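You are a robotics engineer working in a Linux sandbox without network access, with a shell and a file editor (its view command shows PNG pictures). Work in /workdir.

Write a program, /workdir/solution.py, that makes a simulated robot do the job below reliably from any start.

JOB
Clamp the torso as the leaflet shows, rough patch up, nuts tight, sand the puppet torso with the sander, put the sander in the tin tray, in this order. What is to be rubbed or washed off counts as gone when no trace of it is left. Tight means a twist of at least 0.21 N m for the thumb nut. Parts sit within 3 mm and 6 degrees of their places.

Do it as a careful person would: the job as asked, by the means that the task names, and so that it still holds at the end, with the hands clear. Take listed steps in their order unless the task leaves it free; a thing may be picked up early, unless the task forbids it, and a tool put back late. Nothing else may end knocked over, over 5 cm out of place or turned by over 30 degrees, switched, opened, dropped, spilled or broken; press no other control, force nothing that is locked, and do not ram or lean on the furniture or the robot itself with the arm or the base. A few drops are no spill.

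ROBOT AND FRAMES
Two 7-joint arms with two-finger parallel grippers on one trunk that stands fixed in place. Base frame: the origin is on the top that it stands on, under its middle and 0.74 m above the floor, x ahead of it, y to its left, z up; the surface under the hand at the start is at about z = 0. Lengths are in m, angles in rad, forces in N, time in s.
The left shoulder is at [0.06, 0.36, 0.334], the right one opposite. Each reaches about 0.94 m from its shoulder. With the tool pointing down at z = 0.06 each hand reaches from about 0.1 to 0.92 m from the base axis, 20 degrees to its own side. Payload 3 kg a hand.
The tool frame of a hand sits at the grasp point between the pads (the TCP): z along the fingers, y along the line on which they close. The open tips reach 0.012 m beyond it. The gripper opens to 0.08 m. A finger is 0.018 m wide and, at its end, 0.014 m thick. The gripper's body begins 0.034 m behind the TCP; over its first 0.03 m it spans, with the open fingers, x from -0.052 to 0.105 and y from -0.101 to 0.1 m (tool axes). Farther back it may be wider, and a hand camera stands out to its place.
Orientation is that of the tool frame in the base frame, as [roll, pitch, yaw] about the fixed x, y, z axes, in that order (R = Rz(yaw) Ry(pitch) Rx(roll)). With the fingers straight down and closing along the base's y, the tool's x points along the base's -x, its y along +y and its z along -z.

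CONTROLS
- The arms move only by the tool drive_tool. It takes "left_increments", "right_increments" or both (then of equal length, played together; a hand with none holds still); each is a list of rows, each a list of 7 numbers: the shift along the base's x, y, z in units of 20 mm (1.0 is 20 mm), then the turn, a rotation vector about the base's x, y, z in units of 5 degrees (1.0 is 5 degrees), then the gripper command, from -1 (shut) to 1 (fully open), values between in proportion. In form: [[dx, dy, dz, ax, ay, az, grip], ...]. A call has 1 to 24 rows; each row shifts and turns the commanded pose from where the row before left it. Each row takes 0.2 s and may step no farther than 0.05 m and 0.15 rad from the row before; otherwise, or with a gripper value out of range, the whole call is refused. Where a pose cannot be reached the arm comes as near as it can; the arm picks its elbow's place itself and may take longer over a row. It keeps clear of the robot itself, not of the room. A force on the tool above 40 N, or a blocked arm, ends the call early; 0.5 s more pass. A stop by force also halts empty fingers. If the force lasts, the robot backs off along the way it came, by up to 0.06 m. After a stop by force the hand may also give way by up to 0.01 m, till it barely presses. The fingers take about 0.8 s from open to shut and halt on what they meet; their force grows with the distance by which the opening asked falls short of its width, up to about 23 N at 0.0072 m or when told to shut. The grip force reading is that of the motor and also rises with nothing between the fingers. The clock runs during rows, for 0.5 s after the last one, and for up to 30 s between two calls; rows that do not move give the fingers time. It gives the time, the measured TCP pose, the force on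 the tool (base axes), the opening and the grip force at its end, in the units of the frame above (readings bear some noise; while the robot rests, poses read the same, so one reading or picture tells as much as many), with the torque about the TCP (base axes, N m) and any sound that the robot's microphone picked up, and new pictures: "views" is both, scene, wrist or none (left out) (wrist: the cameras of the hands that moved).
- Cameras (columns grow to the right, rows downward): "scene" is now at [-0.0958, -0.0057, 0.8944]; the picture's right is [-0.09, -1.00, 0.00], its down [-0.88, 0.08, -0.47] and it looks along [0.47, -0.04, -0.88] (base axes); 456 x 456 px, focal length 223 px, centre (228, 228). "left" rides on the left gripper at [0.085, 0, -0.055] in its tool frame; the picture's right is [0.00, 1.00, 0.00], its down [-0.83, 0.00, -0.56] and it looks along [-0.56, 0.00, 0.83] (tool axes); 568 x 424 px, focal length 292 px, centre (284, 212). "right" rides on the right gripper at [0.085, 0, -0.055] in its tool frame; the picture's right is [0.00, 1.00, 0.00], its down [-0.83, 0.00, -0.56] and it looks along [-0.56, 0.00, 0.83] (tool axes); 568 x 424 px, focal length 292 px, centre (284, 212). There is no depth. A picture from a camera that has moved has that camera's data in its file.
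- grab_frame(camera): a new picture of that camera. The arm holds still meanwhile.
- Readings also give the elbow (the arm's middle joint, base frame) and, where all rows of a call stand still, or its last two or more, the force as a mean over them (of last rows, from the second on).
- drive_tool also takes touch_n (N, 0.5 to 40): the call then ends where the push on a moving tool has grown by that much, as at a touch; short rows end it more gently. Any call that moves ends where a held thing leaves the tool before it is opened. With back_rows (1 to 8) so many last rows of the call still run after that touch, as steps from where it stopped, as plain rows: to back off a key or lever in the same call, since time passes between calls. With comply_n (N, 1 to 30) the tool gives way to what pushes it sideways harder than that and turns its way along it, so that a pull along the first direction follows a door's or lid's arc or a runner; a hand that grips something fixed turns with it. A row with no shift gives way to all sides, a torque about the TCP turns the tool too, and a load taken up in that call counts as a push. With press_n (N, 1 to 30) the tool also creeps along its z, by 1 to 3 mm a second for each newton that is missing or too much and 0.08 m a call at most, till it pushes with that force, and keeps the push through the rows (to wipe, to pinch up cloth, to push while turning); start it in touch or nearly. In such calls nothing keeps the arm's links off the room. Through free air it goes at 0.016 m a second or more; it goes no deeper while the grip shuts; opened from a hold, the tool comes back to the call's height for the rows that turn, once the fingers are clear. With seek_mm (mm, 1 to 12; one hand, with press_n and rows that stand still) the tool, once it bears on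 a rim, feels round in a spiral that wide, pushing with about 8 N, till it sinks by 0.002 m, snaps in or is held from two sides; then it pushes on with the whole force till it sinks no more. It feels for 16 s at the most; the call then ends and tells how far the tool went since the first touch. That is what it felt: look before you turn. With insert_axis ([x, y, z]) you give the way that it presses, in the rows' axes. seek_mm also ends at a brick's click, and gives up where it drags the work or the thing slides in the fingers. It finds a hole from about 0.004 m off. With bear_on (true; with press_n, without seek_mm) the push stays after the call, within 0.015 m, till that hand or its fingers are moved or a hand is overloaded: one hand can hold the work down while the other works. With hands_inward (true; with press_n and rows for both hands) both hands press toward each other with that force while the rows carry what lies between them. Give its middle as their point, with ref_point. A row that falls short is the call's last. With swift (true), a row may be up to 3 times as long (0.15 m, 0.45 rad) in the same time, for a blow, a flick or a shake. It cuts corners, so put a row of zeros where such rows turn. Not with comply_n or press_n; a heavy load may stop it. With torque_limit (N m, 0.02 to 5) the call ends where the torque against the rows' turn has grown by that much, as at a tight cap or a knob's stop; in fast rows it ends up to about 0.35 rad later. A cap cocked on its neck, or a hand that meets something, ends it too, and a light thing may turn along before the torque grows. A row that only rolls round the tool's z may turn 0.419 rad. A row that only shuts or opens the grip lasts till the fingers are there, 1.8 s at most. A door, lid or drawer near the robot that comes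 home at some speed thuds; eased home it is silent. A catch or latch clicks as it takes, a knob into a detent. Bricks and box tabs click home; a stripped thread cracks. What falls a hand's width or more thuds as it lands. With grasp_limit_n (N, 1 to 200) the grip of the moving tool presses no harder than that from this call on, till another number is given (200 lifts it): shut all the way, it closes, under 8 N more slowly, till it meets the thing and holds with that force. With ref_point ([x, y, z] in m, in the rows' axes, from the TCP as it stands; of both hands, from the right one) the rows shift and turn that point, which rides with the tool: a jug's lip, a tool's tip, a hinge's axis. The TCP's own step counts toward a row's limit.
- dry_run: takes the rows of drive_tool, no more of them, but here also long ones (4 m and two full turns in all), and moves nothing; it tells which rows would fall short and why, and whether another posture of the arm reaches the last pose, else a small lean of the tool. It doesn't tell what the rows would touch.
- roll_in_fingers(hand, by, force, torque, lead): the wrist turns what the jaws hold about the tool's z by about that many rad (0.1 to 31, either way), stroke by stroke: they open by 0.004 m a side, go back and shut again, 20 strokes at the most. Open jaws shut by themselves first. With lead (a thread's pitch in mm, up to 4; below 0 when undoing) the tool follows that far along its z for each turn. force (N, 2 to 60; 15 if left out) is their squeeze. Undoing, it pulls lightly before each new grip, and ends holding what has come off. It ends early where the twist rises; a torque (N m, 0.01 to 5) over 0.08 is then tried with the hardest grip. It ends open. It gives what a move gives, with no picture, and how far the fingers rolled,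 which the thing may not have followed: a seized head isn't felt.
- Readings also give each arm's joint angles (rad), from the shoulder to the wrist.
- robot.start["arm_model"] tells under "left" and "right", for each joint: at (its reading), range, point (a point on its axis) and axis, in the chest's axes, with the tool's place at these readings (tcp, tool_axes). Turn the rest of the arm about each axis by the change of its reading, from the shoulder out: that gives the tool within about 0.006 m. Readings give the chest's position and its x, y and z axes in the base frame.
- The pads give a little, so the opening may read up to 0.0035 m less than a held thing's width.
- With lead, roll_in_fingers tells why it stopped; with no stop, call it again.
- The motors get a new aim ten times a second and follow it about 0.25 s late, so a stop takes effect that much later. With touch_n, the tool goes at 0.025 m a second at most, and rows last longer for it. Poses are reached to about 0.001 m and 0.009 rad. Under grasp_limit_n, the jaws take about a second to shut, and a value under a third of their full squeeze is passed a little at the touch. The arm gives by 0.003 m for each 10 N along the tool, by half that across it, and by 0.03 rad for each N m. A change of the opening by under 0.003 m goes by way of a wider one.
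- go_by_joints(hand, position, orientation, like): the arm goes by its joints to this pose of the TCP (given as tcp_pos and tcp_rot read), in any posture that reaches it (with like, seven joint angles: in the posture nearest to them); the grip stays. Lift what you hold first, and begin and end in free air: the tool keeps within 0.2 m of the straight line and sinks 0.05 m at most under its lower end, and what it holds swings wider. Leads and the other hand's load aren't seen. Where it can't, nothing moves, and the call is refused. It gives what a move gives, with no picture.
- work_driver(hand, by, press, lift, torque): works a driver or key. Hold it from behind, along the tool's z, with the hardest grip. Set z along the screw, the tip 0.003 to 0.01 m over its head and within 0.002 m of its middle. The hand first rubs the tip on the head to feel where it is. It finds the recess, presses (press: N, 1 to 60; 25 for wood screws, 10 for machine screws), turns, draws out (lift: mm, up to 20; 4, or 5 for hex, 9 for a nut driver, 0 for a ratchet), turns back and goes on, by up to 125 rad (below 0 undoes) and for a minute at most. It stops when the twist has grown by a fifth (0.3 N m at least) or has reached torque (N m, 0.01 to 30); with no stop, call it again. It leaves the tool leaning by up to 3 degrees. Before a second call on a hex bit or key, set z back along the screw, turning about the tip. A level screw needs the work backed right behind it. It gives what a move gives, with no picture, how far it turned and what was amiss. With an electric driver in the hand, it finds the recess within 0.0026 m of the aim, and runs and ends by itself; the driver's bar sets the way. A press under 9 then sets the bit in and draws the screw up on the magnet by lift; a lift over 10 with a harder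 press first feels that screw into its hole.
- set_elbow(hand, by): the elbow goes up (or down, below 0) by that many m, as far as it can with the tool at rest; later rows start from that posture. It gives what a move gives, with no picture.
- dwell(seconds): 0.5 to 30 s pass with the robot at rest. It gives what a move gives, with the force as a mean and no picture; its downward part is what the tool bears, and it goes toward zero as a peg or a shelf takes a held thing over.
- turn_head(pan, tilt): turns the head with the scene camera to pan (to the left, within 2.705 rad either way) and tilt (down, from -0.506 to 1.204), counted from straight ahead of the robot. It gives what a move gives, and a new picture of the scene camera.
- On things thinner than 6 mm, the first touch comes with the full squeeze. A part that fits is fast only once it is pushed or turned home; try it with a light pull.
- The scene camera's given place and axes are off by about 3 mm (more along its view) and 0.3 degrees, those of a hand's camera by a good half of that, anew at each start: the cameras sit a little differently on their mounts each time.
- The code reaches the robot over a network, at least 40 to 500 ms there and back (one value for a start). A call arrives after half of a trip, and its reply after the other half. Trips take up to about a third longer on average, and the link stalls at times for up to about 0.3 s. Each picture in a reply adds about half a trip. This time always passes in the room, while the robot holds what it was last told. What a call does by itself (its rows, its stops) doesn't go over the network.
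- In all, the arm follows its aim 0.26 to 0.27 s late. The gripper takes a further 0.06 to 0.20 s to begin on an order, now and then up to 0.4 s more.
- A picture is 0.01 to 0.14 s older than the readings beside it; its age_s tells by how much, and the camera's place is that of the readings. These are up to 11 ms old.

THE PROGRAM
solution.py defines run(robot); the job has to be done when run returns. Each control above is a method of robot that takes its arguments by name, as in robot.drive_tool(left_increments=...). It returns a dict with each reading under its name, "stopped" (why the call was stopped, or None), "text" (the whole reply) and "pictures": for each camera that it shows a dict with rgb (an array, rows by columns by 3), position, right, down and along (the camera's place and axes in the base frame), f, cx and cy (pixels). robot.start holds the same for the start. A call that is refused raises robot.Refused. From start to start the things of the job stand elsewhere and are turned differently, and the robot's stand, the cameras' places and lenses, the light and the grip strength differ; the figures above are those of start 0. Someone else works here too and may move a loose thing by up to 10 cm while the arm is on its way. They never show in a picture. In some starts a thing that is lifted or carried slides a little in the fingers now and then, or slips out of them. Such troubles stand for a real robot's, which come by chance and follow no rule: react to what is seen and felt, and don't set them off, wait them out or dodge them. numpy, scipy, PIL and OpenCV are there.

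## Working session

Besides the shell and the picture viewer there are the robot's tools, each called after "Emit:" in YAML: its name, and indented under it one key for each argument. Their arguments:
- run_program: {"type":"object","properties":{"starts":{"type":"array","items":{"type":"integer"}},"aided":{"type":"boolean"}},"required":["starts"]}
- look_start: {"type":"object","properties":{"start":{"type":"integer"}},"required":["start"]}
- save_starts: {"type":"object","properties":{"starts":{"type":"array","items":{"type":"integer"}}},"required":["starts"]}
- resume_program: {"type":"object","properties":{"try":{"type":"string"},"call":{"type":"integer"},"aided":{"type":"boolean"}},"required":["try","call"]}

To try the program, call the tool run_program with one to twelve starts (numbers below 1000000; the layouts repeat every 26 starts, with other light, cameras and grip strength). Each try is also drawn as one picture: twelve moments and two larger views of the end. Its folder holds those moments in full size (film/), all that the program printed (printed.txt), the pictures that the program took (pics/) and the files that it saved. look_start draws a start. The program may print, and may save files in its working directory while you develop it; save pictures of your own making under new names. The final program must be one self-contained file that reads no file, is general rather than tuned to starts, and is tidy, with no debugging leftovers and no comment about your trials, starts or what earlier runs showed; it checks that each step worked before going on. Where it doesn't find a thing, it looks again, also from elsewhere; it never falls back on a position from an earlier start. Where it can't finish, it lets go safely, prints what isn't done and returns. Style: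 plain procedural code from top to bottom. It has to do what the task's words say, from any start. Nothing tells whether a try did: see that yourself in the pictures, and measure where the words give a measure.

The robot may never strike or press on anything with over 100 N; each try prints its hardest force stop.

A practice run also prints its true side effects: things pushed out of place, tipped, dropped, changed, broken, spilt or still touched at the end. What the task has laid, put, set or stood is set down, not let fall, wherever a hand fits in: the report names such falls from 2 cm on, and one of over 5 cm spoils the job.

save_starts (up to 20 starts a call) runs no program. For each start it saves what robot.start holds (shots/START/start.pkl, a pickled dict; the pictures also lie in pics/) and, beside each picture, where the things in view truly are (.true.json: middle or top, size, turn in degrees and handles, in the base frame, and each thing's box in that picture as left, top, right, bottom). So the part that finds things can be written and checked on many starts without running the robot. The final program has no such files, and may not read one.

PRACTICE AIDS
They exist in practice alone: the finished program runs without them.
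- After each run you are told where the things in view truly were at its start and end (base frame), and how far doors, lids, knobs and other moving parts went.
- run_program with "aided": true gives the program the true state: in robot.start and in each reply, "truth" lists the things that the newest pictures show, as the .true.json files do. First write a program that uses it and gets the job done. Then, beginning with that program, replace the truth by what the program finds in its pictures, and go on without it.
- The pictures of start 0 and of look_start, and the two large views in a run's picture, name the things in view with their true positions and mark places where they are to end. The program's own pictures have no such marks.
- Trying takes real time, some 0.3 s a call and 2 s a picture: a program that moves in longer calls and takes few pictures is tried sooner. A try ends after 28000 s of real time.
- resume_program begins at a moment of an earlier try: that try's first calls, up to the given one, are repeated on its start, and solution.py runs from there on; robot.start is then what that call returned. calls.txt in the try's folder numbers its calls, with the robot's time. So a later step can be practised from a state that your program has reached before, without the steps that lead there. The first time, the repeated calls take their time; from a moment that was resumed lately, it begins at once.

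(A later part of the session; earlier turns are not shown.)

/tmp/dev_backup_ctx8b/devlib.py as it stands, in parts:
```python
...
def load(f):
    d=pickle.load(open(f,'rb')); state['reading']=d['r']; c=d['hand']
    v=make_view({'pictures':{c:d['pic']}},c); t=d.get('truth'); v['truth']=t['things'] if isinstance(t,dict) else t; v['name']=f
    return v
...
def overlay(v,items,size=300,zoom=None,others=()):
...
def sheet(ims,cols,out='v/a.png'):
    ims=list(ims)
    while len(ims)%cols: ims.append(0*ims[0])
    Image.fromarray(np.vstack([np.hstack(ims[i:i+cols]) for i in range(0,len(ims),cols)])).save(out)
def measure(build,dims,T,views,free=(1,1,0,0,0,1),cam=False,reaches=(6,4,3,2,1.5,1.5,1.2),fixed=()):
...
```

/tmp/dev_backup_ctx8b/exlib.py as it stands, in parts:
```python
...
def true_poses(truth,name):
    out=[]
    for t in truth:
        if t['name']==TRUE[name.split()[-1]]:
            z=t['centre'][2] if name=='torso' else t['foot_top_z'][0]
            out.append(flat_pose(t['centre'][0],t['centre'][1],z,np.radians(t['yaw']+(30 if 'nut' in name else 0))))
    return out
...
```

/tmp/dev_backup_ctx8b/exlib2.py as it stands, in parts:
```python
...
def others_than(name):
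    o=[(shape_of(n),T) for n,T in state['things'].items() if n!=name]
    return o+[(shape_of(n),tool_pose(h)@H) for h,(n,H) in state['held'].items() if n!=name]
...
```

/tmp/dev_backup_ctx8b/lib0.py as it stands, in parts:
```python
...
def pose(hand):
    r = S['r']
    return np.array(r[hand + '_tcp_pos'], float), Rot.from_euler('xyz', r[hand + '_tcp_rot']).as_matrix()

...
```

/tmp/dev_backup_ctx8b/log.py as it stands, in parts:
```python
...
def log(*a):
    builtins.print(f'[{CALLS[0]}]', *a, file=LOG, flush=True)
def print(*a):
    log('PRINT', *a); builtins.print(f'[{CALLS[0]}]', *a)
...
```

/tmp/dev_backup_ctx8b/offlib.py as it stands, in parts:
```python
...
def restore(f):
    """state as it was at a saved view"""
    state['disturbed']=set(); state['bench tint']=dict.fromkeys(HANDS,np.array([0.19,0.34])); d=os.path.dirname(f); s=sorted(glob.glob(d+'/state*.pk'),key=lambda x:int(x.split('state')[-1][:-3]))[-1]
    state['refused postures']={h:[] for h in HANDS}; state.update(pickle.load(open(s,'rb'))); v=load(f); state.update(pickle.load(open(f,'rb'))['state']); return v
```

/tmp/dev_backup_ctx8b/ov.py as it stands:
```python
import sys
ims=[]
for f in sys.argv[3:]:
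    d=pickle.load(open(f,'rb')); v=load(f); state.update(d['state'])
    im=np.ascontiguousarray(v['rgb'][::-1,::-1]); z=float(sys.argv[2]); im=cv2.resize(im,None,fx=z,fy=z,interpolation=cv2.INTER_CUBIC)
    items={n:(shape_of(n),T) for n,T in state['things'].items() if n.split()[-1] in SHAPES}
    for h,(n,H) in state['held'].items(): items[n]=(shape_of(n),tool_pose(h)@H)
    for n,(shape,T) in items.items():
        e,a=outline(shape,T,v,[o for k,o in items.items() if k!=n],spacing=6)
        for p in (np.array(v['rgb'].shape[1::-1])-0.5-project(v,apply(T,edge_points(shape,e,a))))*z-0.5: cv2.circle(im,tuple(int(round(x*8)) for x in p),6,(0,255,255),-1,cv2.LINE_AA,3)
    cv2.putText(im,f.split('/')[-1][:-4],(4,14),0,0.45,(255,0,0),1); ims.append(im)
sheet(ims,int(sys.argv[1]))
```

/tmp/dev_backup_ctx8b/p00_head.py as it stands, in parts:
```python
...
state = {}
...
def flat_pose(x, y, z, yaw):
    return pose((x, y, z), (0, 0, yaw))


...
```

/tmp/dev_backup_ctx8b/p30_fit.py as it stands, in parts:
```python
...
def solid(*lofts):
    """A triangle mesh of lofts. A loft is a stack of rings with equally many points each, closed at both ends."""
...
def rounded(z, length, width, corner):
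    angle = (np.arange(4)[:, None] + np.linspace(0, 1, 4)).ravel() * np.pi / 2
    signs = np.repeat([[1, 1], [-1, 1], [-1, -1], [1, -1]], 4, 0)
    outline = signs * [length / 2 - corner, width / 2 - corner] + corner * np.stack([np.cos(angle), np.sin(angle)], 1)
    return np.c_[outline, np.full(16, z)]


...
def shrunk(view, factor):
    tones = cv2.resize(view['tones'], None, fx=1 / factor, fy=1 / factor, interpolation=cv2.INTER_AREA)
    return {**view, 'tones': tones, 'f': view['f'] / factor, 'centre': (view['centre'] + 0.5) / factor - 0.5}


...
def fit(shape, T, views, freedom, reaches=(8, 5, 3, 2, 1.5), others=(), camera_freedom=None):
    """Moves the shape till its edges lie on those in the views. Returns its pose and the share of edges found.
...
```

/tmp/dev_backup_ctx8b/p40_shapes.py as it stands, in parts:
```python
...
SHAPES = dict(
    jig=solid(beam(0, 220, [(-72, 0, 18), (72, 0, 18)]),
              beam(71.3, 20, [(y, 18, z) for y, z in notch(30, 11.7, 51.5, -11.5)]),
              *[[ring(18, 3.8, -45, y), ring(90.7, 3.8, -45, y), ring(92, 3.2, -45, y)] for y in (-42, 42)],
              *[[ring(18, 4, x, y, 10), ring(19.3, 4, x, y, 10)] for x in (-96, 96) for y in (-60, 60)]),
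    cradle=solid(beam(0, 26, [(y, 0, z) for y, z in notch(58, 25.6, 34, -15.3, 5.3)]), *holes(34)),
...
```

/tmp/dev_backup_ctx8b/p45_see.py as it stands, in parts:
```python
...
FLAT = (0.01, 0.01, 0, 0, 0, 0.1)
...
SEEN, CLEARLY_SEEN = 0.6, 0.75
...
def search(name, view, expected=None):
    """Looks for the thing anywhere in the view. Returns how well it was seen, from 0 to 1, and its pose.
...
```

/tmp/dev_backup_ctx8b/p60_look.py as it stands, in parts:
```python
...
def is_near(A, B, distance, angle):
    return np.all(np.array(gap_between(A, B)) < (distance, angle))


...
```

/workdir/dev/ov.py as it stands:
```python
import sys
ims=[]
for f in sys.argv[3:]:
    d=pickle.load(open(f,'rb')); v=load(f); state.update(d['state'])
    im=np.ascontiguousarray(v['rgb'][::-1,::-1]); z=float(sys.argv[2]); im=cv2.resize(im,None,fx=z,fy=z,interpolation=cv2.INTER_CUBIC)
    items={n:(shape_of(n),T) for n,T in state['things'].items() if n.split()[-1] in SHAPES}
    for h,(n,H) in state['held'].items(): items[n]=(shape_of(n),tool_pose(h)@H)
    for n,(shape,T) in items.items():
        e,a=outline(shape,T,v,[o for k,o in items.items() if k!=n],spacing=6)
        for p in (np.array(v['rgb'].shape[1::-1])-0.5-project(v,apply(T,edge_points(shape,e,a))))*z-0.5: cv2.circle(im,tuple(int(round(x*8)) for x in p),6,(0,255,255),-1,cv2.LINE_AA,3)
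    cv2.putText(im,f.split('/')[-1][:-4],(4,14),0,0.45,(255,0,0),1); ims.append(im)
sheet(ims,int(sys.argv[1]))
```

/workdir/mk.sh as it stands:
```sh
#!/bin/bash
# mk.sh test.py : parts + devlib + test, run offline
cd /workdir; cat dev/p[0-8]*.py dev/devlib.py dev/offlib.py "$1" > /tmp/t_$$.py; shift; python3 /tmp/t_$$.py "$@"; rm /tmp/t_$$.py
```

```bash
cd /workdir && cat dev/devlib.py dev/log.py; python3 - <<'E'
import pickle
TT=pickle.load(open('dev/TT.pk','rb'))
k=list(TT)[0]
for t in TT[k]:
    if t['name'] in('tin tray','sander'): print(t)
E
./mk.sh dev/ov.py 2 1.5 runs/072_start94/v073.pkl runs/072_start94/v088.pkl
```

```text
import pickle, glob, time, json, os
from PIL import Image
np.set_printoptions(precision=4,suppress=True,linewidth=170)
state['camera_error']={c:np.eye(4) for c in ('left','right','scene')}
def load(f):
    d=pickle.load(open(f,'rb')); state['reading']=d['r']; c=d['hand']
    v=make_view({'pictures':{c:d['pic']}},c); t=d.get('truth'); v['truth']=t['things'] if isinstance(t,dict) else t; v['name']=f
    return v
def true_pose(v,name,near=None,z=0):
    L=[t for t in v['truth'] if t['name']==name]
    if near is not None: L.sort(key=lambda t:np.linalg.norm(np.array(t['centre'][:2])-near[:2]))
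    t=L[0]; return flat_pose(t['centre'][0],t['centre'][1],z,np.radians(t['yaw']))
def overlay(v,items,size=300,zoom=None,others=()):
    pts=[]
    for shape,T in items:
        e,a=outline(shape,T,v,others,spacing=2.5); pts.append(project(v,apply(T,edge_points(shape,e,a))))
    P=np.vstack(pts)
    if len(P)==0: return np.zeros((size,size,3),'u1')
    c=(P.min(0)+P.max(0))/2; z=zoom or size/(np.ptp(P,axis=0).max()+24)
    M=np.array([[-z,0,size/2+z*c[0]],[0,-z,size/2+z*c[1]]])
    im=cv2.warpAffine(v['rgb'],M,(size,size),flags=cv2.INTER_CUBIC)
    for p in P@M[:,:2].T+M[:,2]: cv2.circle(im,tuple(int(round(x*8)) for x in p),6,(0,255,255),-1,cv2.LINE_AA,3)
    return im
def sheet(ims,cols,out='v/a.png'):
    ims=list(ims)
    while len(ims)%cols: ims.append(0*ims[0])
    Image.fromarray(np.vstack([np.hstack(ims[i:i+cols]) for i in range(0,len(ims),cols)])).save(out)
def measure(build,dims,T,views,free=(1,1,0,0,0,1),cam=False,reaches=(6,4,3,2,1.5,1.5,1.2),fixed=()):
    keys=[k for k in dims if k not in fixed]; dims=dict(dims); c=views[0]['camera']
    for reach in reaches:
        shape=build(**dims); M=[]
        for v in views:
            e,a=outline(shape,T,v,spacing=2.5)
            if len(e): M.append((v,e,a,*match_edges(shape,T,v,e,a,reach)))
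        def res(x):
            s=build(**{**dims,**{k:dims[k]+d for k,d in zip(keys,x[12:])}}) if np.any(x[12:]) else shape
            P=T@pose(x[:3]/1000*free[:3],x[3:6]/100*free[3:]); E=pose(x[6:9]/1000*cam,x[9:12]/300*cam)
            return np.concatenate([((project(v,apply(P,edge_points(s,e,a)),camera_pose(v)@E)-px)*n).sum(1) for v,e,a,px,n,_ in M])
        n=12+len(keys); r=res(np.zeros(n)); J=np.stack([(res(1e-3*s)-r)/1e-3 for s in np.eye(n)],1); cl=np.concatenate([m[5] for m in M]); x=np.zeros(n)
        for _ in range(6):
            w=cl/(1+((r+J@x)/(0.35*reach))**2)**2; x=np.linalg.solve(J.T@(J*w[:,None])+0.3*np.eye(n),-J.T@(w*r))
        T=T@pose(x[:3]/1000*free[:3],x[3:6]/100*free[3:]); state['camera_error'][c]=state['camera_error'][c]@pose(x[6:9]/1000*cam,x[9:12]/300*cam)
        for k,d in zip(keys,x[12:]): dims[k]+=d
    r=r+J@x
    print({k:round(float(v),2) for k,v in dims.items()},'pose',T[:3,3],np.degrees(turn_of(T)),'med',np.median(np.abs(r)).round(2),'share',np.mean(np.abs(r)<1).round(2))
    return dims,T


# ---- development logging
import pickle, time, traceback, builtins
np.set_printoptions(precision=1, suppress=True, linewidth=200)
LOG = open('log.txt', 'w'); CALLS = [0]; NV = [0]; SETBACKS = []
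def log(*a):
    builtins.print(f'[{CALLS[0]}]', *a, file=LOG, flush=True)
def print(*a):
    log('PRINT', *a); builtins.print(f'[{CALLS[0]}]', *a)
def show(T): return f'{T[:3,3]*1000} r{np.degrees(turn_of(T))}'
def truth_of(r):
    t = r.get('truth') or []
    return t['things'] if isinstance(t, dict) else t
class Spy:
    def __init__(self, robot): self.robot = robot; self.start = robot.start; self.Refused = robot.Refused
    def __getattr__(self, name):
        def call(**kw):
            try: r = getattr(self.robot, name)(**kw); CALLS[0] += 1
            except self.Refused as e:
                log('REFUSED', name, e); raise
            if name == 'grab_frame':
                NV[0] += 1; c = kw['camera']
                pickle.dump({'pic': r['pictures'][c], 'truth': r.get('truth'), 'r': {k: v for k, v in state['reading'].items() if k not in ('pictures', 'text', 'truth')},
                             'hand': c, 'state': {k: state[k] for k in ('things', 'held', 'camera_error', 'edges', 'leaflet', 'disturbed', 'bench tint')}}, open(f'v{NV[0]:03d}.pkl', 'wb'))
                state['truth'] = truth_of(r); log(f'v{NV[0]:03d}', c)
            else:
                h = kw.get('hand') or ('left' if 'left_increments' in kw else 'right' if 'right_increments' in kw else None)
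                t = r['text'].split('\n'); i = [k for k, l in enumerate(t) if l.startswith('head pan')]
                extra = ' / '.join(l for l in t[i[0] + 1:] if 'mean force' not in l and 'stops so far' not in l)[:260].replace('the force on the tool changed by as much as was asked', 'TOUCH').split('; the commanded pose')[0] if i else ''
                if h and state.get('leaflet') is not None:
                    q = np.array(r[h + '_joint angles']); room = clearances(h, q)[0][0]; dq = np.abs(q - joints(h))[:6].max()
                    if h in state['held'] and r[h + '_tcp_pos'][2] > 0.33: log('HIGH', h, state['held'][h][0], round(r[h + '_tcp_pos'][2] * 1000))
                    if room < 0.025: log('NEAR', h, name, round(room * 1000))
                    if name == 'drive_tool' and dq > 0.8: log('SWING', h, (q - joints(h)) * 10, q * 10, round(room * 1000))
                opts = {k: v for k, v in kw.items() if k in ('touch_n', 'press_n', 'seek_mm', 'by', 'torque', 'torque_limit', 'comply_n')}
                if h and (name != 'go_by_joints' or extra.strip() or np.abs(np.array(r[h + '_joint angles']) - kw['like']).max() > 0.35 or r[h + '_tcp_pos'][2] < 0.125): log(' ', name[:5], h[0], opts or '', np.array(r[h + '_tcp_pos']) * 1000, 'F', np.array(r[h + '_force']), 'gap', round(r[h + '_finger_gap'] * 1000, 1), *(['tq', r[h + '_ft_torque'][2], 'grip', r[h + '_gripper_force'], [t['yaw'] for t in truth_of(r) if t['name'] == 'thumb nut' and t['centre'][2] > 0.05]] if 'torque_limit' in kw else []), extra, f"UNLIKE {np.array(r[h + '_joint angles'])} {np.array(kw['like'])}" if 'like' in kw and np.abs(np.array(r[h + '_joint angles']) - kw['like']).max() > 0.35 else '')
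                elif extra.strip(): log(' ', name, extra)
            return r
        return call
def wrap(name, describe):
    f = globals()[name]
    def g(*a, **k):
        r = f(*a, **k); log(name, describe(r, *a, **k)); return r
    globals()[name] = g
TRUE = {'cradle': 'waist cradle', 'bar': 'clamp bar', 'torso': 'puppet torso', 'nut': 'thumb nut', 'sander': 'sander', 'tray': 'tin tray', 'rest': 'torso rest'}
def versus(name, T):
    L = [t for t in state.get('truth') or [] if t['name'] == TRUE.get(kind_of(name))]
    if T is None or not L: return ''
    c = apply(T, (shape_of(name)['vertices'].min(0) + shape_of(name)['vertices'].max(0)) / 2)
    t = min(L, key=lambda t: np.linalg.norm(t['centre'] - c))
    return f"err {(c - t['centre']) * 1000} yaw {np.degrees(yaw_of(T)):.0f}/{t['yaw']} tilt {np.degrees(np.arccos(np.clip(T[2, 2], -1, 1))):.0f}/{t['tilt']}"
_sl = search_lie
def search_lie(name, view, like, lie, freedom, hints):
    r = _sl(name, view, like, lie, freedom, hints)
    if name in state['disturbed'] and r[0] > 0.4: log('   lie', lie[2, :3], round(float(r[0]), 2), 'T' * (freedom == TILTED))
    return r
_search = search
def search(name, view, expected=None):
    r = _search(name, view, expected)
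    if r[0] > 0.4 or expected is not None: log('search', name, round(float(r[0]), 2), '' if r[1] is None else show(r[1]), versus(name, r[1]) if expected is not None else '')
    return r
_fit = fit; SH = [0]
def fit(*a, **k):
    r = _fit(*a, **k); SH[0] = round(float(r[1]), 2); SH.append(SH[0]); return r
_ml = measure_load
def measure_load(hand, view):
    name, H = state['held'][hand]; del SH[1:]; ok = _ml(hand, view); H2 = state['held'][hand][1]
    log('load', name, ok, len(SH) - 1, max(SH[1:], default=0), 'moved', show(H2 @ inverse(H)), versus(name, load_pose(hand))); return ok
wrap('best_grasp', lambda r, name, g, *a: f'{name} n={len(g[0])} cost {r[0]:.1f} {r[1]}')
wrap('calibrate', lambda r, robot, hand: f"{hand} {SH[0]} jig {show(state['things']['jig'])} cam {show(state['camera_error'][hand])}")
_ps = rough_area
def rough_area(v, T):
    r = _ps(v, T)
    if T[2, 3] > 0.045: log('rough_area', r, [(t['centre'], t['yaw']) for t in state.get('truth') or [] if t['name'] == 'puppet torso'])
    return r
wrap('refit_jig', lambda r, v: f"{SH[-2:]} {show(state['things']['jig'])}")
_cp = is_in_place
def is_in_place(name, view):
    del SH[1:]; r = _cp(name, view)
    if name in state['things']: log('check', name, r, SH[1], max(SH[2:]), show(inverse(state['things']['jig']) @ state['things'][name]), versus(name, state['things'][name]))
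    return r
_ct = centre_torso
def centre_torso(robot):
    _ct(robot); log('centred', SH[0], show(inverse(state['things']['jig']) @ state['things']['torso']), versus('torso', state['things']['torso']))
_co = carry_out
def carry_out(robot, title, step, *a, **k):
    log('=====', title, 't', state['reading']['time_s'], 'cpu', round(time.process_time()))
    pickle.dump({k: v for k, v in state.items() if k != 'reading'}, open(f'state{CALLS[0]}.pk', 'wb'))
    return _co(robot, title, step, *a, **k)
_run = run
def run(robot):
    try: _run(Spy(robot))
    except Exception: print(traceback.format_exc())
def restore(robot, f):
    state['disturbed'] = set(); state['bumps'] = 0; state['bench tint'] = dict.fromkeys(HANDS, np.array([0.19, 0.34])); state['refused postures'] = {h: [] for h in HANDS}; state.update(pickle.load(open(f, 'rb'))); state['reading'] = robot.start; state['aim'] = {h: tool_pose(h) for h in HANDS}

STEPS = [(t, globals()[f.__name__], *a) for t, f, *a in STEPS]
{'name': 'sander', 'centre': [0.24, -0.214, 0.016], 'size': [0.042, 0.07, 0.032], 'yaw': 145.0, 'tilt': 0, 'foot_top_z': [0.0, 0.032]}
{'name': 'tin tray', 'centre': [0.386, -0.406, 0.009], 'size': [0.125, 0.11, 0.018], 'yaw': -67.0, 'tilt': 0, 'foot_top_z': [0.0, 0.018]}
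```

View /workdir/v/a.png

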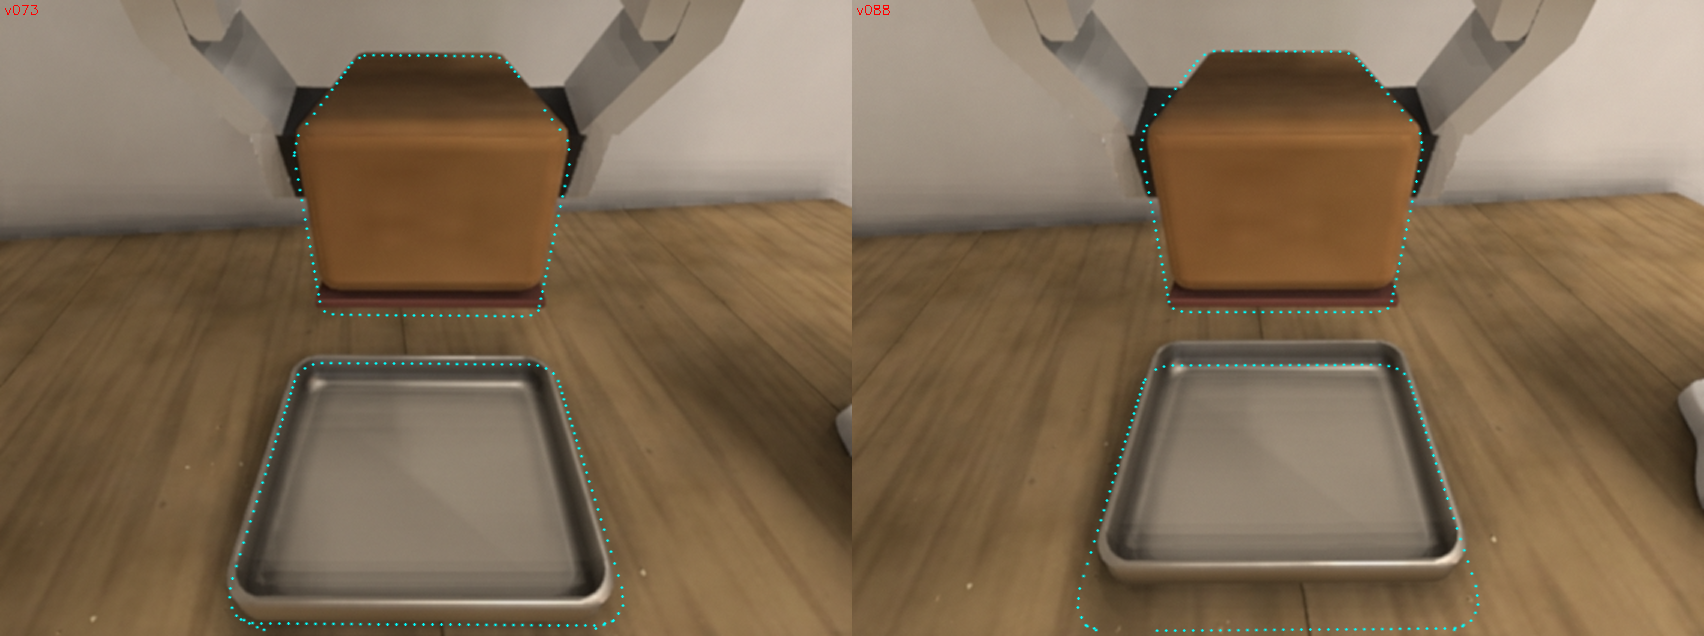

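```bash
cd /workdir && cat > dev/t70.py <<'E'
import re
files=[]
for d in sorted(glob.glob('runs/0[5-7]*_start*')):
    if not os.path.exists(d+'/log.txt'): continue
    L=open(d+'/log.txt').read().split('\n')
    idx=[i for i,l in enumerate(L) if '===== put the sander in the tray' in l]
    if not idx: continue
    end=[i for i,l in enumerate(L) if '===== check the torso again' in l] or [len(L)]
    seg=L[idx[0]:end[0]]
    for i,l in enumerate(seg[:-1]):
        m=re.search(r'\] (v\d\d\d) ',l)
        if m and 'load sander' in seg[i+1] and os.path.exists(f'{d}/{m[1]}.pkl'):
            p=pickle.load(open(f'{d}/{m[1]}.pkl','rb')); t=p.get('truth'); t=t['things'] if isinstance(t,dict) else t
            if t and 'bench tint' in p['state'] and any(x['name']=='tin tray' for x in t):
                tr=[x for x in t if x['name']=='tin tray'][0]
                if np.linalg.norm(np.array(tr['centre'][:2])-p['r'][p['hand']+'_tcp_pos'][:2])<0.1: files.append(f'{d}/{m[1]}.pkl')
print(len(files)); pickle.dump(files,open('/tmp/trayviews.pk','wb')); print(files)
E
./mk.sh dev/t70.py
```

```text
73
['runs/059_start108/v079.pkl', 'runs/059_start111/v074.pkl', 'runs/059_start28/v065.pkl', 'runs/059_start34/v073.pkl', 'runs/059_start37/v070.pkl', 'runs/059_start38/v078.pkl', 'runs/059_start45/v066.pkl', 'runs/059_start46/v083.pkl', 'runs/059_start47/v062.pkl', 'runs/059_start48/v063.pkl', 'runs/059_start49/v098.pkl', 'runs/059_start50/v065.pkl', 'runs/060_start38/v075.pkl', 'runs/060_start51/v076.pkl', 'runs/060_start52/v069.pkl', 'runs/060_start53/v080.pkl', 'runs/060_start54/v065.pkl', 'runs/060_start55/v086.pkl', 'runs/060_start56/v074.pkl', 'runs/060_start57/v060.pkl', 'runs/060_start58/v091.pkl', 'runs/060_start59/v085.pkl', 'runs/060_start60/v075.pkl', 'runs/060_start61/v063.pkl',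 'runs/063_start62/v067.pkl', 'runs/063_start63/v081.pkl', 'runs/063_start63/v082.pkl', 'runs/063_start63/v083.pkl', 'runs/063_start63/v084.pkl', 'runs/063_start63/v092.pkl', 'runs/063_start64/v083.pkl', 'runs/063_start65/v063.pkl', 'runs/063_start66/v079.pkl', 'runs/063_start67/v072.pkl', 'runs/063_start68/v074.pkl', 'runs/063_start70/v069.pkl', 'runs/063_start71/v073.pkl', 'runs/063_start72/v068.pkl', 'runs/063_start73/v065.pkl', 'runs/064_start69/v074.pkl', 'runs/064_start74/v067.pkl', 'runs/064_start75/v072.pkl', 'runs/064_start76/v065.pkl', 'runs/064_start77/v071.pkl', 'runs/064_start78/v075.pkl', 'runs/064_start79/v072.pkl', 'runs/064_start80/v065.pkl', 'runs/064_start81/v079.pkl', 'runs/064_start82/v080.pkl', 'runs/064_start83/v060.pkl', 'runs/064_start84/v064.pkl', 'runs/066_start211/v079.pkl', 'runs/066_start211/v084.pkl', 'runs/071_start205/v072.pkl', 'runs/071_start207/v068.pkl', 'runs/071_start209/v081.pkl', 'runs/071_start211/v073.pkl', 'runs/072_start205/v066.pkl', 'runs/072_start85/v071.pkl', 'runs/072_start86/v074.pkl', 'runs/072_start87/v063.pkl', 'runs/072_start88/v065.pkl', 'runs/072_start89/v067.pkl', 'runs/072_start90/v077.pkl', 'runs/072_start91/v069.pkl', 'runs/072_start92/v069.pkl', 'runs/072_start93/v070.pkl', 'runs/072_start94/v073.pkl', 'runs/072_start94/v078.pkl', 'runs/072_start94/v083.pkl', 'runs/072_start94/v088.pkl', 'runs/072_start94/v089.pkl', 'runs/072_start95/v059.pkl']
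```

```bash
cd /workdir && cat > dev/t71.py <<'E'
files=pickle.load(open('/tmp/trayviews.pk','rb'))
def build(l0=118,l1=124.5,h=17,l2=119,l3=113,z3=2.5,c0=9,c1=11,c2=9,c3=5):
    return solid([rounded(0,l0,l0-15,c0),rounded(h,l1,l1-15,c1),rounded(h+0.01,l2,l2-15,c2),rounded(z3,l3,l3-15,c3)])
ims=[]
for f in files[::6][:12]:
    v=restore(f); T=true_poses(v['truth'],'tray')[0]
    d,T2=measure(build,dict(l0=118,l1=124.5,h=17,l2=119,l3=113,z3=2.5,c0=9,c1=11,c2=9,c3=5),T,[v],reaches=(3,2,1.5,1.5,1.2),fixed=('h','z3'))
    ims.append(overlay(v,[(build(),T2)],size=400))
sheet(ims,4)
E
./mk.sh dev/t71.py
```

```text
{'l0': 118.0, 'l1': 126.44, 'h': 17.0, 'l2': 119.73, 'l3': 115.43, 'z3': 2.5, 'c0': 9.0, 'c1': 11.88, 'c2': 6.01, 'c3': 6.07} pose [ 0.5057 -0.4129  0.    ] [  -0.       -0.     -130.0402] med 0.48 share 0.68
{'l0': 118.0, 'l1': 124.08, 'h': 17.0, 'l2': 120.78, 'l3': 111.53, 'z3': 2.5, 'c0': 9.0, 'c1': 10.06, 'c2': 11.53, 'c3': 4.21} pose [ 0.437  -0.3567  0.    ] [  -0.       -0.     -121.4838] med 0.23 share 0.8
{'l0': 118.0, 'l1': 125.39, 'h': 17.0, 'l2': 119.2, 'l3': 115.72, 'z3': 2.5, 'c0': 9.0, 'c1': 12.6, 'c2': 9.91, 'c3': 6.74} pose [ 0.5822 -0.2947  0.    ] [  0.       0.     -79.4093] med 0.44 share 0.74
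{'l0': 118.0, 'l1': 124.83, 'h': 17.0, 'l2': 120.88, 'l3': 112.74, 'z3': 2.5, 'c0': 9.0, 'c1': 13.61, 'c2': 10.68, 'c3': 5.5} pose [ 0.5043 -0.4136  0.    ] [  -0.       -0.     -130.1587] med 0.35 share 0.77
{'l0': 118.0, 'l1': 123.5, 'h': 17.0, 'l2': 119.68, 'l3': 115.17, 'z3': 2.5, 'c0': 9.0, 'c1': 11.66, 'c2': 8.87, 'c3': 5.27} pose [ 0.3365 -0.3288  0.    ] [  0.       0.     -52.3634] med 0.38 share 0.77
{'l0': 118.0, 'l1': 125.39, 'h': 17.0, 'l2': 119.64, 'l3': 115.36, 'z3': 2.5, 'c0': 9.0, 'c1': 11.85, 'c2': 10.68, 'c3': 6.54} pose [ 0.583  -0.2951  0.    ] [  0.       0.     -79.5885] med 0.41 share 0.68
{'l0': 118.0, 'l1': 123.56, 'h': 17.0, 'l2': 120.9, 'l3': 113.49, 'z3': 2.5, 'c0': 9.0, 'c1': 11.33, 'c2': 11.21, 'c3': 4.44} pose [ 0.4361 -0.3574  0.    ] [  -0.      -0.    -121.113] med 0.39 share 0.74
{'l0': 118.0, 'l1': 125.71, 'h': 17.0, 'l2': 120.32, 'l3': 110.38, 'z3': 2.5, 'c0': 9.0, 'c1': 11.53, 'c2': 10.6, 'c3': 5.91} pose [ 0.598 -0.333  0.   ] [  0.       0.     -34.3838] med 0.49 share 0.68
{'l0': 118.0, 'l1': 122.9, 'h': 17.0, 'l2': 120.31, 'l3': 110.77, 'z3': 2.5, 'c0': 9.0, 'c1': 9.55, 'c2': 11.26, 'c3': 4.88} pose [ 0.5048 -0.4146  0.    ] [  -0.       -0.     -130.1375] med 0.33 share 0.74
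{'l0': 118.0, 'l1': 126.34, 'h': 17.0, 'l2': 118.48, 'l3': 112.25, 'z3': 2.5, 'c0': 9.0, 'c1': 13.01, 'c2': 8.18, 'c3': 3.11} pose [ 0.5487 -0.3897  0.    ] [  0.       0.     -69.9747] med 0.7 share 0.57
{'l0': 118.0, 'l1': 125.38, 'h': 17.0, 'l2': 118.37, 'l3': 115.92, 'z3': 2.5, 'c0': 9.0, 'c1': 12.83, 'c2': 9.06, 'c3': 6.26} pose [ 0.4209 -0.4089  0.    ] [  -0.       -0.     -137.2761] med 0.53 share 0.69
{'l0': 118.0, 'l1': 125.71, 'h': 17.0, 'l2': 119.92, 'l3': 115.01, 'z3': 2.5, 'c0': 9.0, 'c1': 11.71, 'c2': 10.76, 'c3': 6.44} pose [ 0.3467 -0.3025  0.    ] [  -0.       -0.     -130.6963] med 0.57 share 0.68
```

View /workdir/v/a.png

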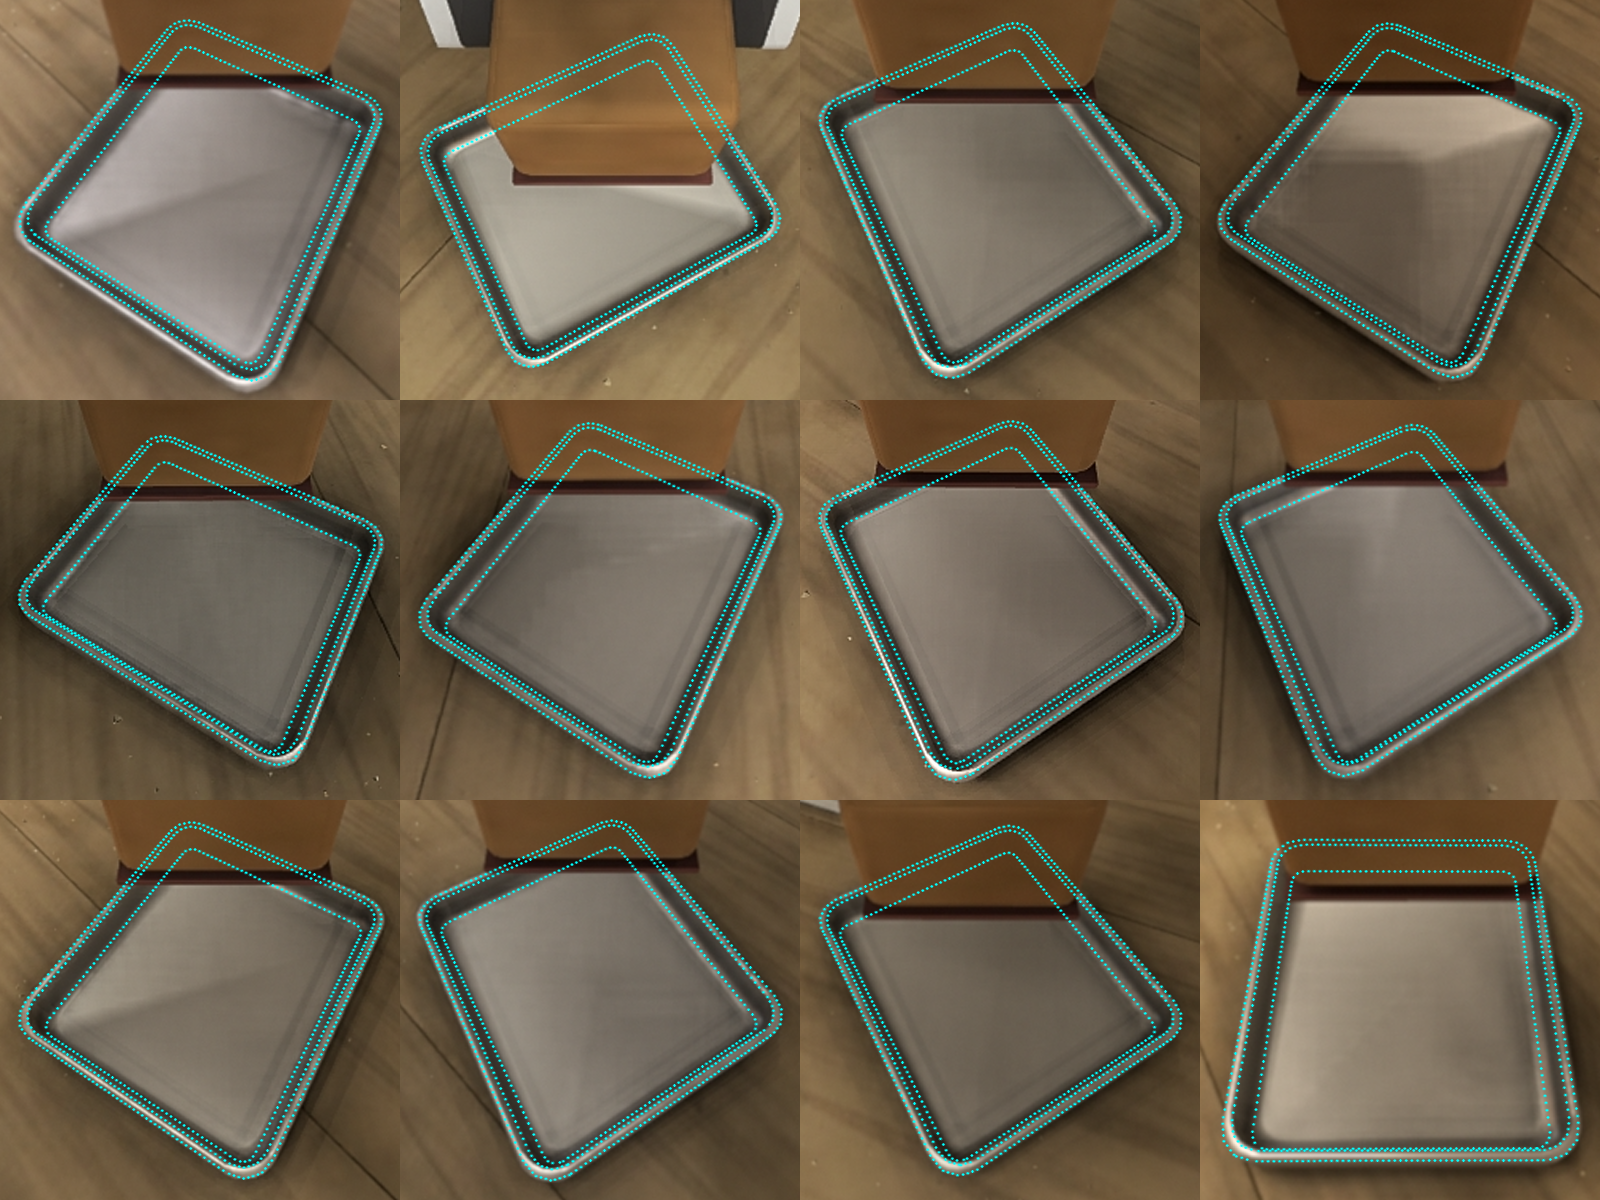

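```bash
cd /workdir && cat > dev/t72.py <<'E'
import sys
files=pickle.load(open('/tmp/trayviews.pk','rb'))
OLD=SHAPES['tray']
HOLLOW=solid([rounded(0,118,103,9),rounded(17,125,110,11.5),rounded(17.05,120,105,10),rounded(2.5,114,99,5.5)])
rng=np.random.default_rng(1)
def err(T,G): return 1000*np.linalg.norm((T-G)[:2,3])
def A(v,shape):
    SHAPES['tray']=shape
    tray, share = fit(SHAPES['tray'], state['things']['tray'], [v], FLAT, others=others_than('tray'))
    if share > SEEN and is_near(tray, state['things']['tray'], 0.008, 0.1): return tray,share
    s,T=search('tray',v,state['things']['tray']); return T,s
def C(v,shape,small=1):
    vv=shrunk(v,small) if small>1 else v
    T0=state['things']['tray']
    return max((fit(shape,T0@pose((x,y,0)),[vv],FLAT,others=others_than('tray')) for x in (-0.01,0,0.01) for y in (-0.01,0,0.01)),key=lambda r:r[1])
out=[]
for f in files[int(sys.argv[1])::2]:
    v=restore(f); G=true_poses(v['truth'],'tray')[0]
    for d in (0.005,0.014):
        a=rng.uniform(0,7); T0=pose((d*np.cos(a),d*np.sin(a),0))@G@flat_pose(0,0,0,rng.normal(0,0.04))
        row=[]
        for fn in (lambda:A(v,OLD),lambda:A(v,HOLLOW),lambda:C(v,OLD),lambda:C(v,HOLLOW),lambda:C(v,HOLLOW,2)):
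            state['things']['tray']=T0; T,s=fn(); row+=[err(T,G),s]
        out.append(row)
        if max(row[::2])>4: print(f,d,np.round(row,2))
out=np.array(out); print('max err',out[:,::2].max(0),'mean',out[:,::2].mean(0),'min share',out[:,1::2].min(0),'median',np.median(out[:,1::2],0))
E
(OMP_NUM_THREADS=1 ./mk.sh dev/t72.py 0 > /tmp/a0.txt 2>&1 &  OMP_NUM_THREADS=1 ./mk.sh dev/t72.py 1 > /tmp/a1.txt 2>&1; wait); cat /tmp/a0.txt /tmp/a1.txt
```

```text
runs/059_start108/v079.pkl 0.005 [3.   0.68 3.08 0.56 6.07 0.71 2.92 0.44 1.53 0.78]
runs/059_start108/v079.pkl 0.014 [1.53 0.91 1.28 0.51 7.96 0.58 3.64 0.39 1.81 0.7 ]
runs/059_start28/v065.pkl 0.005 [1.94 0.74 3.09 0.69 2.65 0.89 3.94 0.58 4.77 0.78]
runs/059_start28/v065.pkl 0.014 [12.46  0.62  3.1   0.69  2.65  0.89  3.38  0.55  3.23  0.74]
runs/059_start37/v070.pkl 0.014 [ 0.59  0.84  0.66  0.8   1.66  0.85 12.78  0.63  0.7   0.95]
runs/059_start47/v062.pkl 0.005 [4.42 0.77 2.29 0.74 4.42 0.77 5.8  0.65 1.74 0.79]
runs/059_start47/v062.pkl 0.014 [4.01 0.89 2.29 0.74 4.42 0.77 3.1  0.57 1.73 0.79]
runs/059_start49/v098.pkl 0.005 [2.9  0.89 1.87 0.66 2.9  0.89 4.18 0.52 1.72 0.79]
runs/060_start38/v075.pkl 0.014 [1.37 0.78 3.92 0.65 2.58 0.81 5.16 0.6  0.34 0.82]
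runs/060_start52/v069.pkl 0.005 [3.98 0.75 1.96 0.68 4.26 0.9  1.96 0.68 1.24 0.85]
runs/060_start52/v069.pkl 0.014 [1.52 0.78 3.72 0.67 9.64 0.56 3.93 0.65 3.62 0.84]
runs/060_start54/v065.pkl 0.005 [ 2.36  0.87  0.43  0.76  5.06  0.87 12.77  0.59  0.49  0.91]
runs/060_start54/v065.pkl 0.014 [10.55  0.65  0.43  0.76  1.93  0.92  2.4   0.71  0.5   0.9 ]
runs/060_start58/v091.pkl 0.005 [6.7  0.6  2.19 0.63 1.76 0.7  6.49 0.52 2.65 0.74]
runs/060_start60/v075.pkl 0.014 [2.68 0.88 0.86 0.5  2.29 0.81 4.56 0.6  3.83 0.67]
runs/063_start62/v067.pkl 0.005 [2.52 0.84 1.1  0.57 7.41 0.75 2.56 0.61 1.13 0.84]
runs/063_start62/v067.pkl 0.014 [4.9  0.75 3.14 0.63 7.43 0.76 2.99 0.65 1.13 0.85]
runs/063_start63/v084.pkl 0.014 [1.29 0.85 2.18 0.73 4.42 0.51 2.18 0.73 2.39 0.73]
runs/063_start66/v079.pkl 0.005 [4.82 0.64 4.34 0.63 2.82 0.9  8.69 0.58 1.21 0.77]
runs/063_start66/v079.pkl 0.014 [2.82 0.92 1.95 0.61 2.82 0.9  3.91 0.5  4.01 0.78]
runs/064_start74/v067.pkl 0.014 [1.9  0.94 2.1  0.72 4.08 0.81 3.34 0.58 1.73 0.8 ]
runs/064_start78/v075.pkl 0.014 [ 4.89  0.76 10.57  0.6   2.94  0.81  1.11  0.62  3.29  0.72]
runs/064_start82/v080.pkl 0.014 [2.25 0.94 0.65 0.57 2.26 0.94 4.73 0.58 3.51 0.79]
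runs/071_start207/v068.pkl 0.014 [2.13 0.74 3.83 0.65 2.53 0.92 4.82 0.58 0.66 0.72]
runs/072_start87/v063.pkl 0.005 [0.9  0.75 4.31 0.66 2.2  0.55 5.24 0.56 0.81 0.79]
runs/072_start87/v063.pkl 0.014 [0.9  0.75 1.72 0.61 0.9  0.75 4.75 0.61 0.77 0.76]
runs/072_start89/v067.pkl 0.005 [2.2  0.63 2.41 0.64 5.04 0.86 2.41 0.64 1.68 0.72]
runs/072_start93/v070.pkl 0.014 [1.   0.93 1.97 0.59 1.01 0.93 4.1  0.66 2.03 0.73]
runs/072_start94/v088.pkl 0.005 [2.23 0.6  1.75 0.65 1.69 0.64 1.75 0.65 4.5  0.81]
runs/072_start95/v059.pkl 0.005 [4.48 0.64 3.02 0.64 2.04 0.78 3.02 0.64 0.88 0.93]
max err [12.459  10.5712  9.6365 12.7805  4.7734] mean [2.4433 2.2313 2.6632 3.2815 1.9012] min share [0.5751 0.4951 0.506  0.3879 0.6531] median [0.7965 0.6529 0.8133 0.6099 0.7836]
runs/059_start111/v074.pkl 0.005 [0.58 0.78 1.52 0.81 6.85 0.78 1.52 0.81 0.71 0.87]
runs/059_start38/v078.pkl 0.014 [10.57  0.73  0.24  0.79  2.37  0.89  2.56  0.71  2.39  0.75]
runs/059_start46/v083.pkl 0.005 [2.48 0.75 3.39 0.62 2.48 0.75 4.36 0.5  3.96 0.76]
runs/059_start46/v083.pkl 0.014 [2.48 0.74 3.39 0.6  2.49 0.74 4.35 0.51 3.97 0.76]
runs/060_start53/v080.pkl 0.005 [2.69 0.89 4.05 0.63 2.69 0.89 4.05 0.63 1.31 0.91]
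runs/060_start57/v060.pkl 0.005 [0.52 0.83 1.47 0.67 4.01 0.93 3.4  0.75 3.03 0.77]
runs/060_start57/v060.pkl 0.014 [11.67  0.65  1.46  0.67  4.01  0.92  5.5   0.72  3.03  0.78]
runs/060_start59/v085.pkl 0.014 [9.22 0.72 2.32 0.68 0.12 0.8  2.33 0.69 1.34 0.87]
runs/060_start61/v063.pkl 0.014 [9.42 0.66 3.35 0.67 5.35 0.91 3.6  0.66 4.41 0.78]
runs/063_start63/v081.pkl 0.005 [ 2.49  0.73  2.33  0.71 17.98  0.88  3.78  0.53  2.74  0.71]
runs/063_start63/v081.pkl 0.014 [17.98  0.85  2.34  0.7  17.98  0.88  2.18  0.61  2.56  0.73]
runs/063_start63/v083.pkl 0.005 [ 2.59  0.68  2.16  0.6  18.17  0.84  2.7   0.48  2.61  0.75]
runs/063_start63/v083.pkl 0.014 [18.16  0.84  2.19  0.61 18.17  0.84 15.92  0.48  2.63  0.77]
runs/063_start63/v092.pkl 0.005 [ 3.27  0.67  5.79  0.6  11.96  0.77  5.79  0.6   5.66  0.77]
runs/063_start65/v063.pkl 0.005 [3.06 0.89 4.45 0.65 3.06 0.89 4.45 0.65 2.11 0.81]
runs/063_start65/v063.pkl 0.014 [13.74  0.64  3.74  0.7   3.06  0.89  1.76  0.69  2.59  0.82]
runs/063_start67/v072.pkl 0.005 [2.2  0.78 2.29 0.71 4.92 0.9  2.53 0.77 2.5  0.8 ]
runs/063_start70/v069.pkl 0.014 [14.1   0.6   1.79  0.59  0.77  0.87  2.8   0.58  1.89  0.72]
runs/063_start72/v068.pkl 0.014 [9.88 0.68 0.8  0.7  1.42 0.95 3.2  0.65 2.74 0.85]
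runs/064_start69/v074.pkl 0.005 [6.85 0.62 1.45 0.69 5.77 0.74 3.11 0.41 3.19 0.77]
runs/064_start75/v072.pkl 0.005 [0.74 0.83 2.21 0.69 3.33 0.85 5.03 0.66 1.97 0.78]
runs/064_start77/v071.pkl 0.014 [10.5   0.65  3.94  0.75  0.8   0.85  1.1   0.63  1.33  0.72]
runs/064_start79/v072.pkl 0.005 [4.11 0.79 1.92 0.67 2.43 0.85 3.82 0.63 1.53 0.75]
runs/064_start81/v079.pkl 0.014 [ 1.13  0.65  1.35  0.91 20.94  0.74  1.34  0.9   1.28  0.95]
runs/064_start83/v060.pkl 0.005 [4.75 0.78 2.56 0.67 4.75 0.78 2.56 0.67 0.25 0.84]
runs/064_start83/v060.pkl 0.014 [1.82 0.91 0.6  0.75 4.77 0.95 3.32 0.62 0.25 0.84]
runs/066_start211/v079.pkl 0.014 [20.93  0.7   1.44  0.86  9.45  0.65  1.43  0.87  1.6   0.94]
runs/071_start205/v072.pkl 0.005 [4.82 0.6  2.21 0.71 3.27 0.8  4.65 0.69 4.41 0.79]
runs/071_start209/v081.pkl 0.005 [4.3  0.63 2.83 0.65 2.74 0.87 2.83 0.65 1.46 0.71]
runs/072_start205/v066.pkl 0.014 [13.04  0.65  1.68  0.63  2.3   0.9   2.54  0.53  4.28  0.77]
runs/072_start88/v065.pkl 0.005 [6.11 0.74 1.36 0.51 3.1  0.76 4.99 0.56 1.24 0.84]
runs/072_start92/v069.pkl 0.005 [2.95 0.88 1.24 0.69 6.55 0.8  5.52 0.57 1.   0.83]
runs/072_start92/v069.pkl 0.014 [2.95 0.88 1.21 0.68 7.15 0.81 1.2  0.69 1.   0.85]
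runs/072_start94/v073.pkl 0.005 [15.86  0.65  3.09  0.63  2.04  0.56  3.63  0.5   3.31  0.92]
runs/072_start94/v073.pkl 0.014 [15.88  0.63  3.09  0.63  0.62  0.55  0.97  0.64  3.24  0.92]
runs/072_start94/v089.pkl 0.005 [16.15  0.67  2.79  0.7   2.29  0.48  2.79  0.7   2.72  0.92]
runs/072_start94/v089.pkl 0.014 [16.14  0.62  2.79  0.7  16.15  0.62 16.29  0.65  2.77  0.92]
max err [20.9256  5.7867 20.9409 16.2915  5.6643] mean [4.8859 2.2494 4.1234 3.1729 2.1712] min share [0.6017 0.5148 0.4786 0.4052 0.6793] median [0.7764 0.6839 0.8317 0.6514 0.783 ]
```

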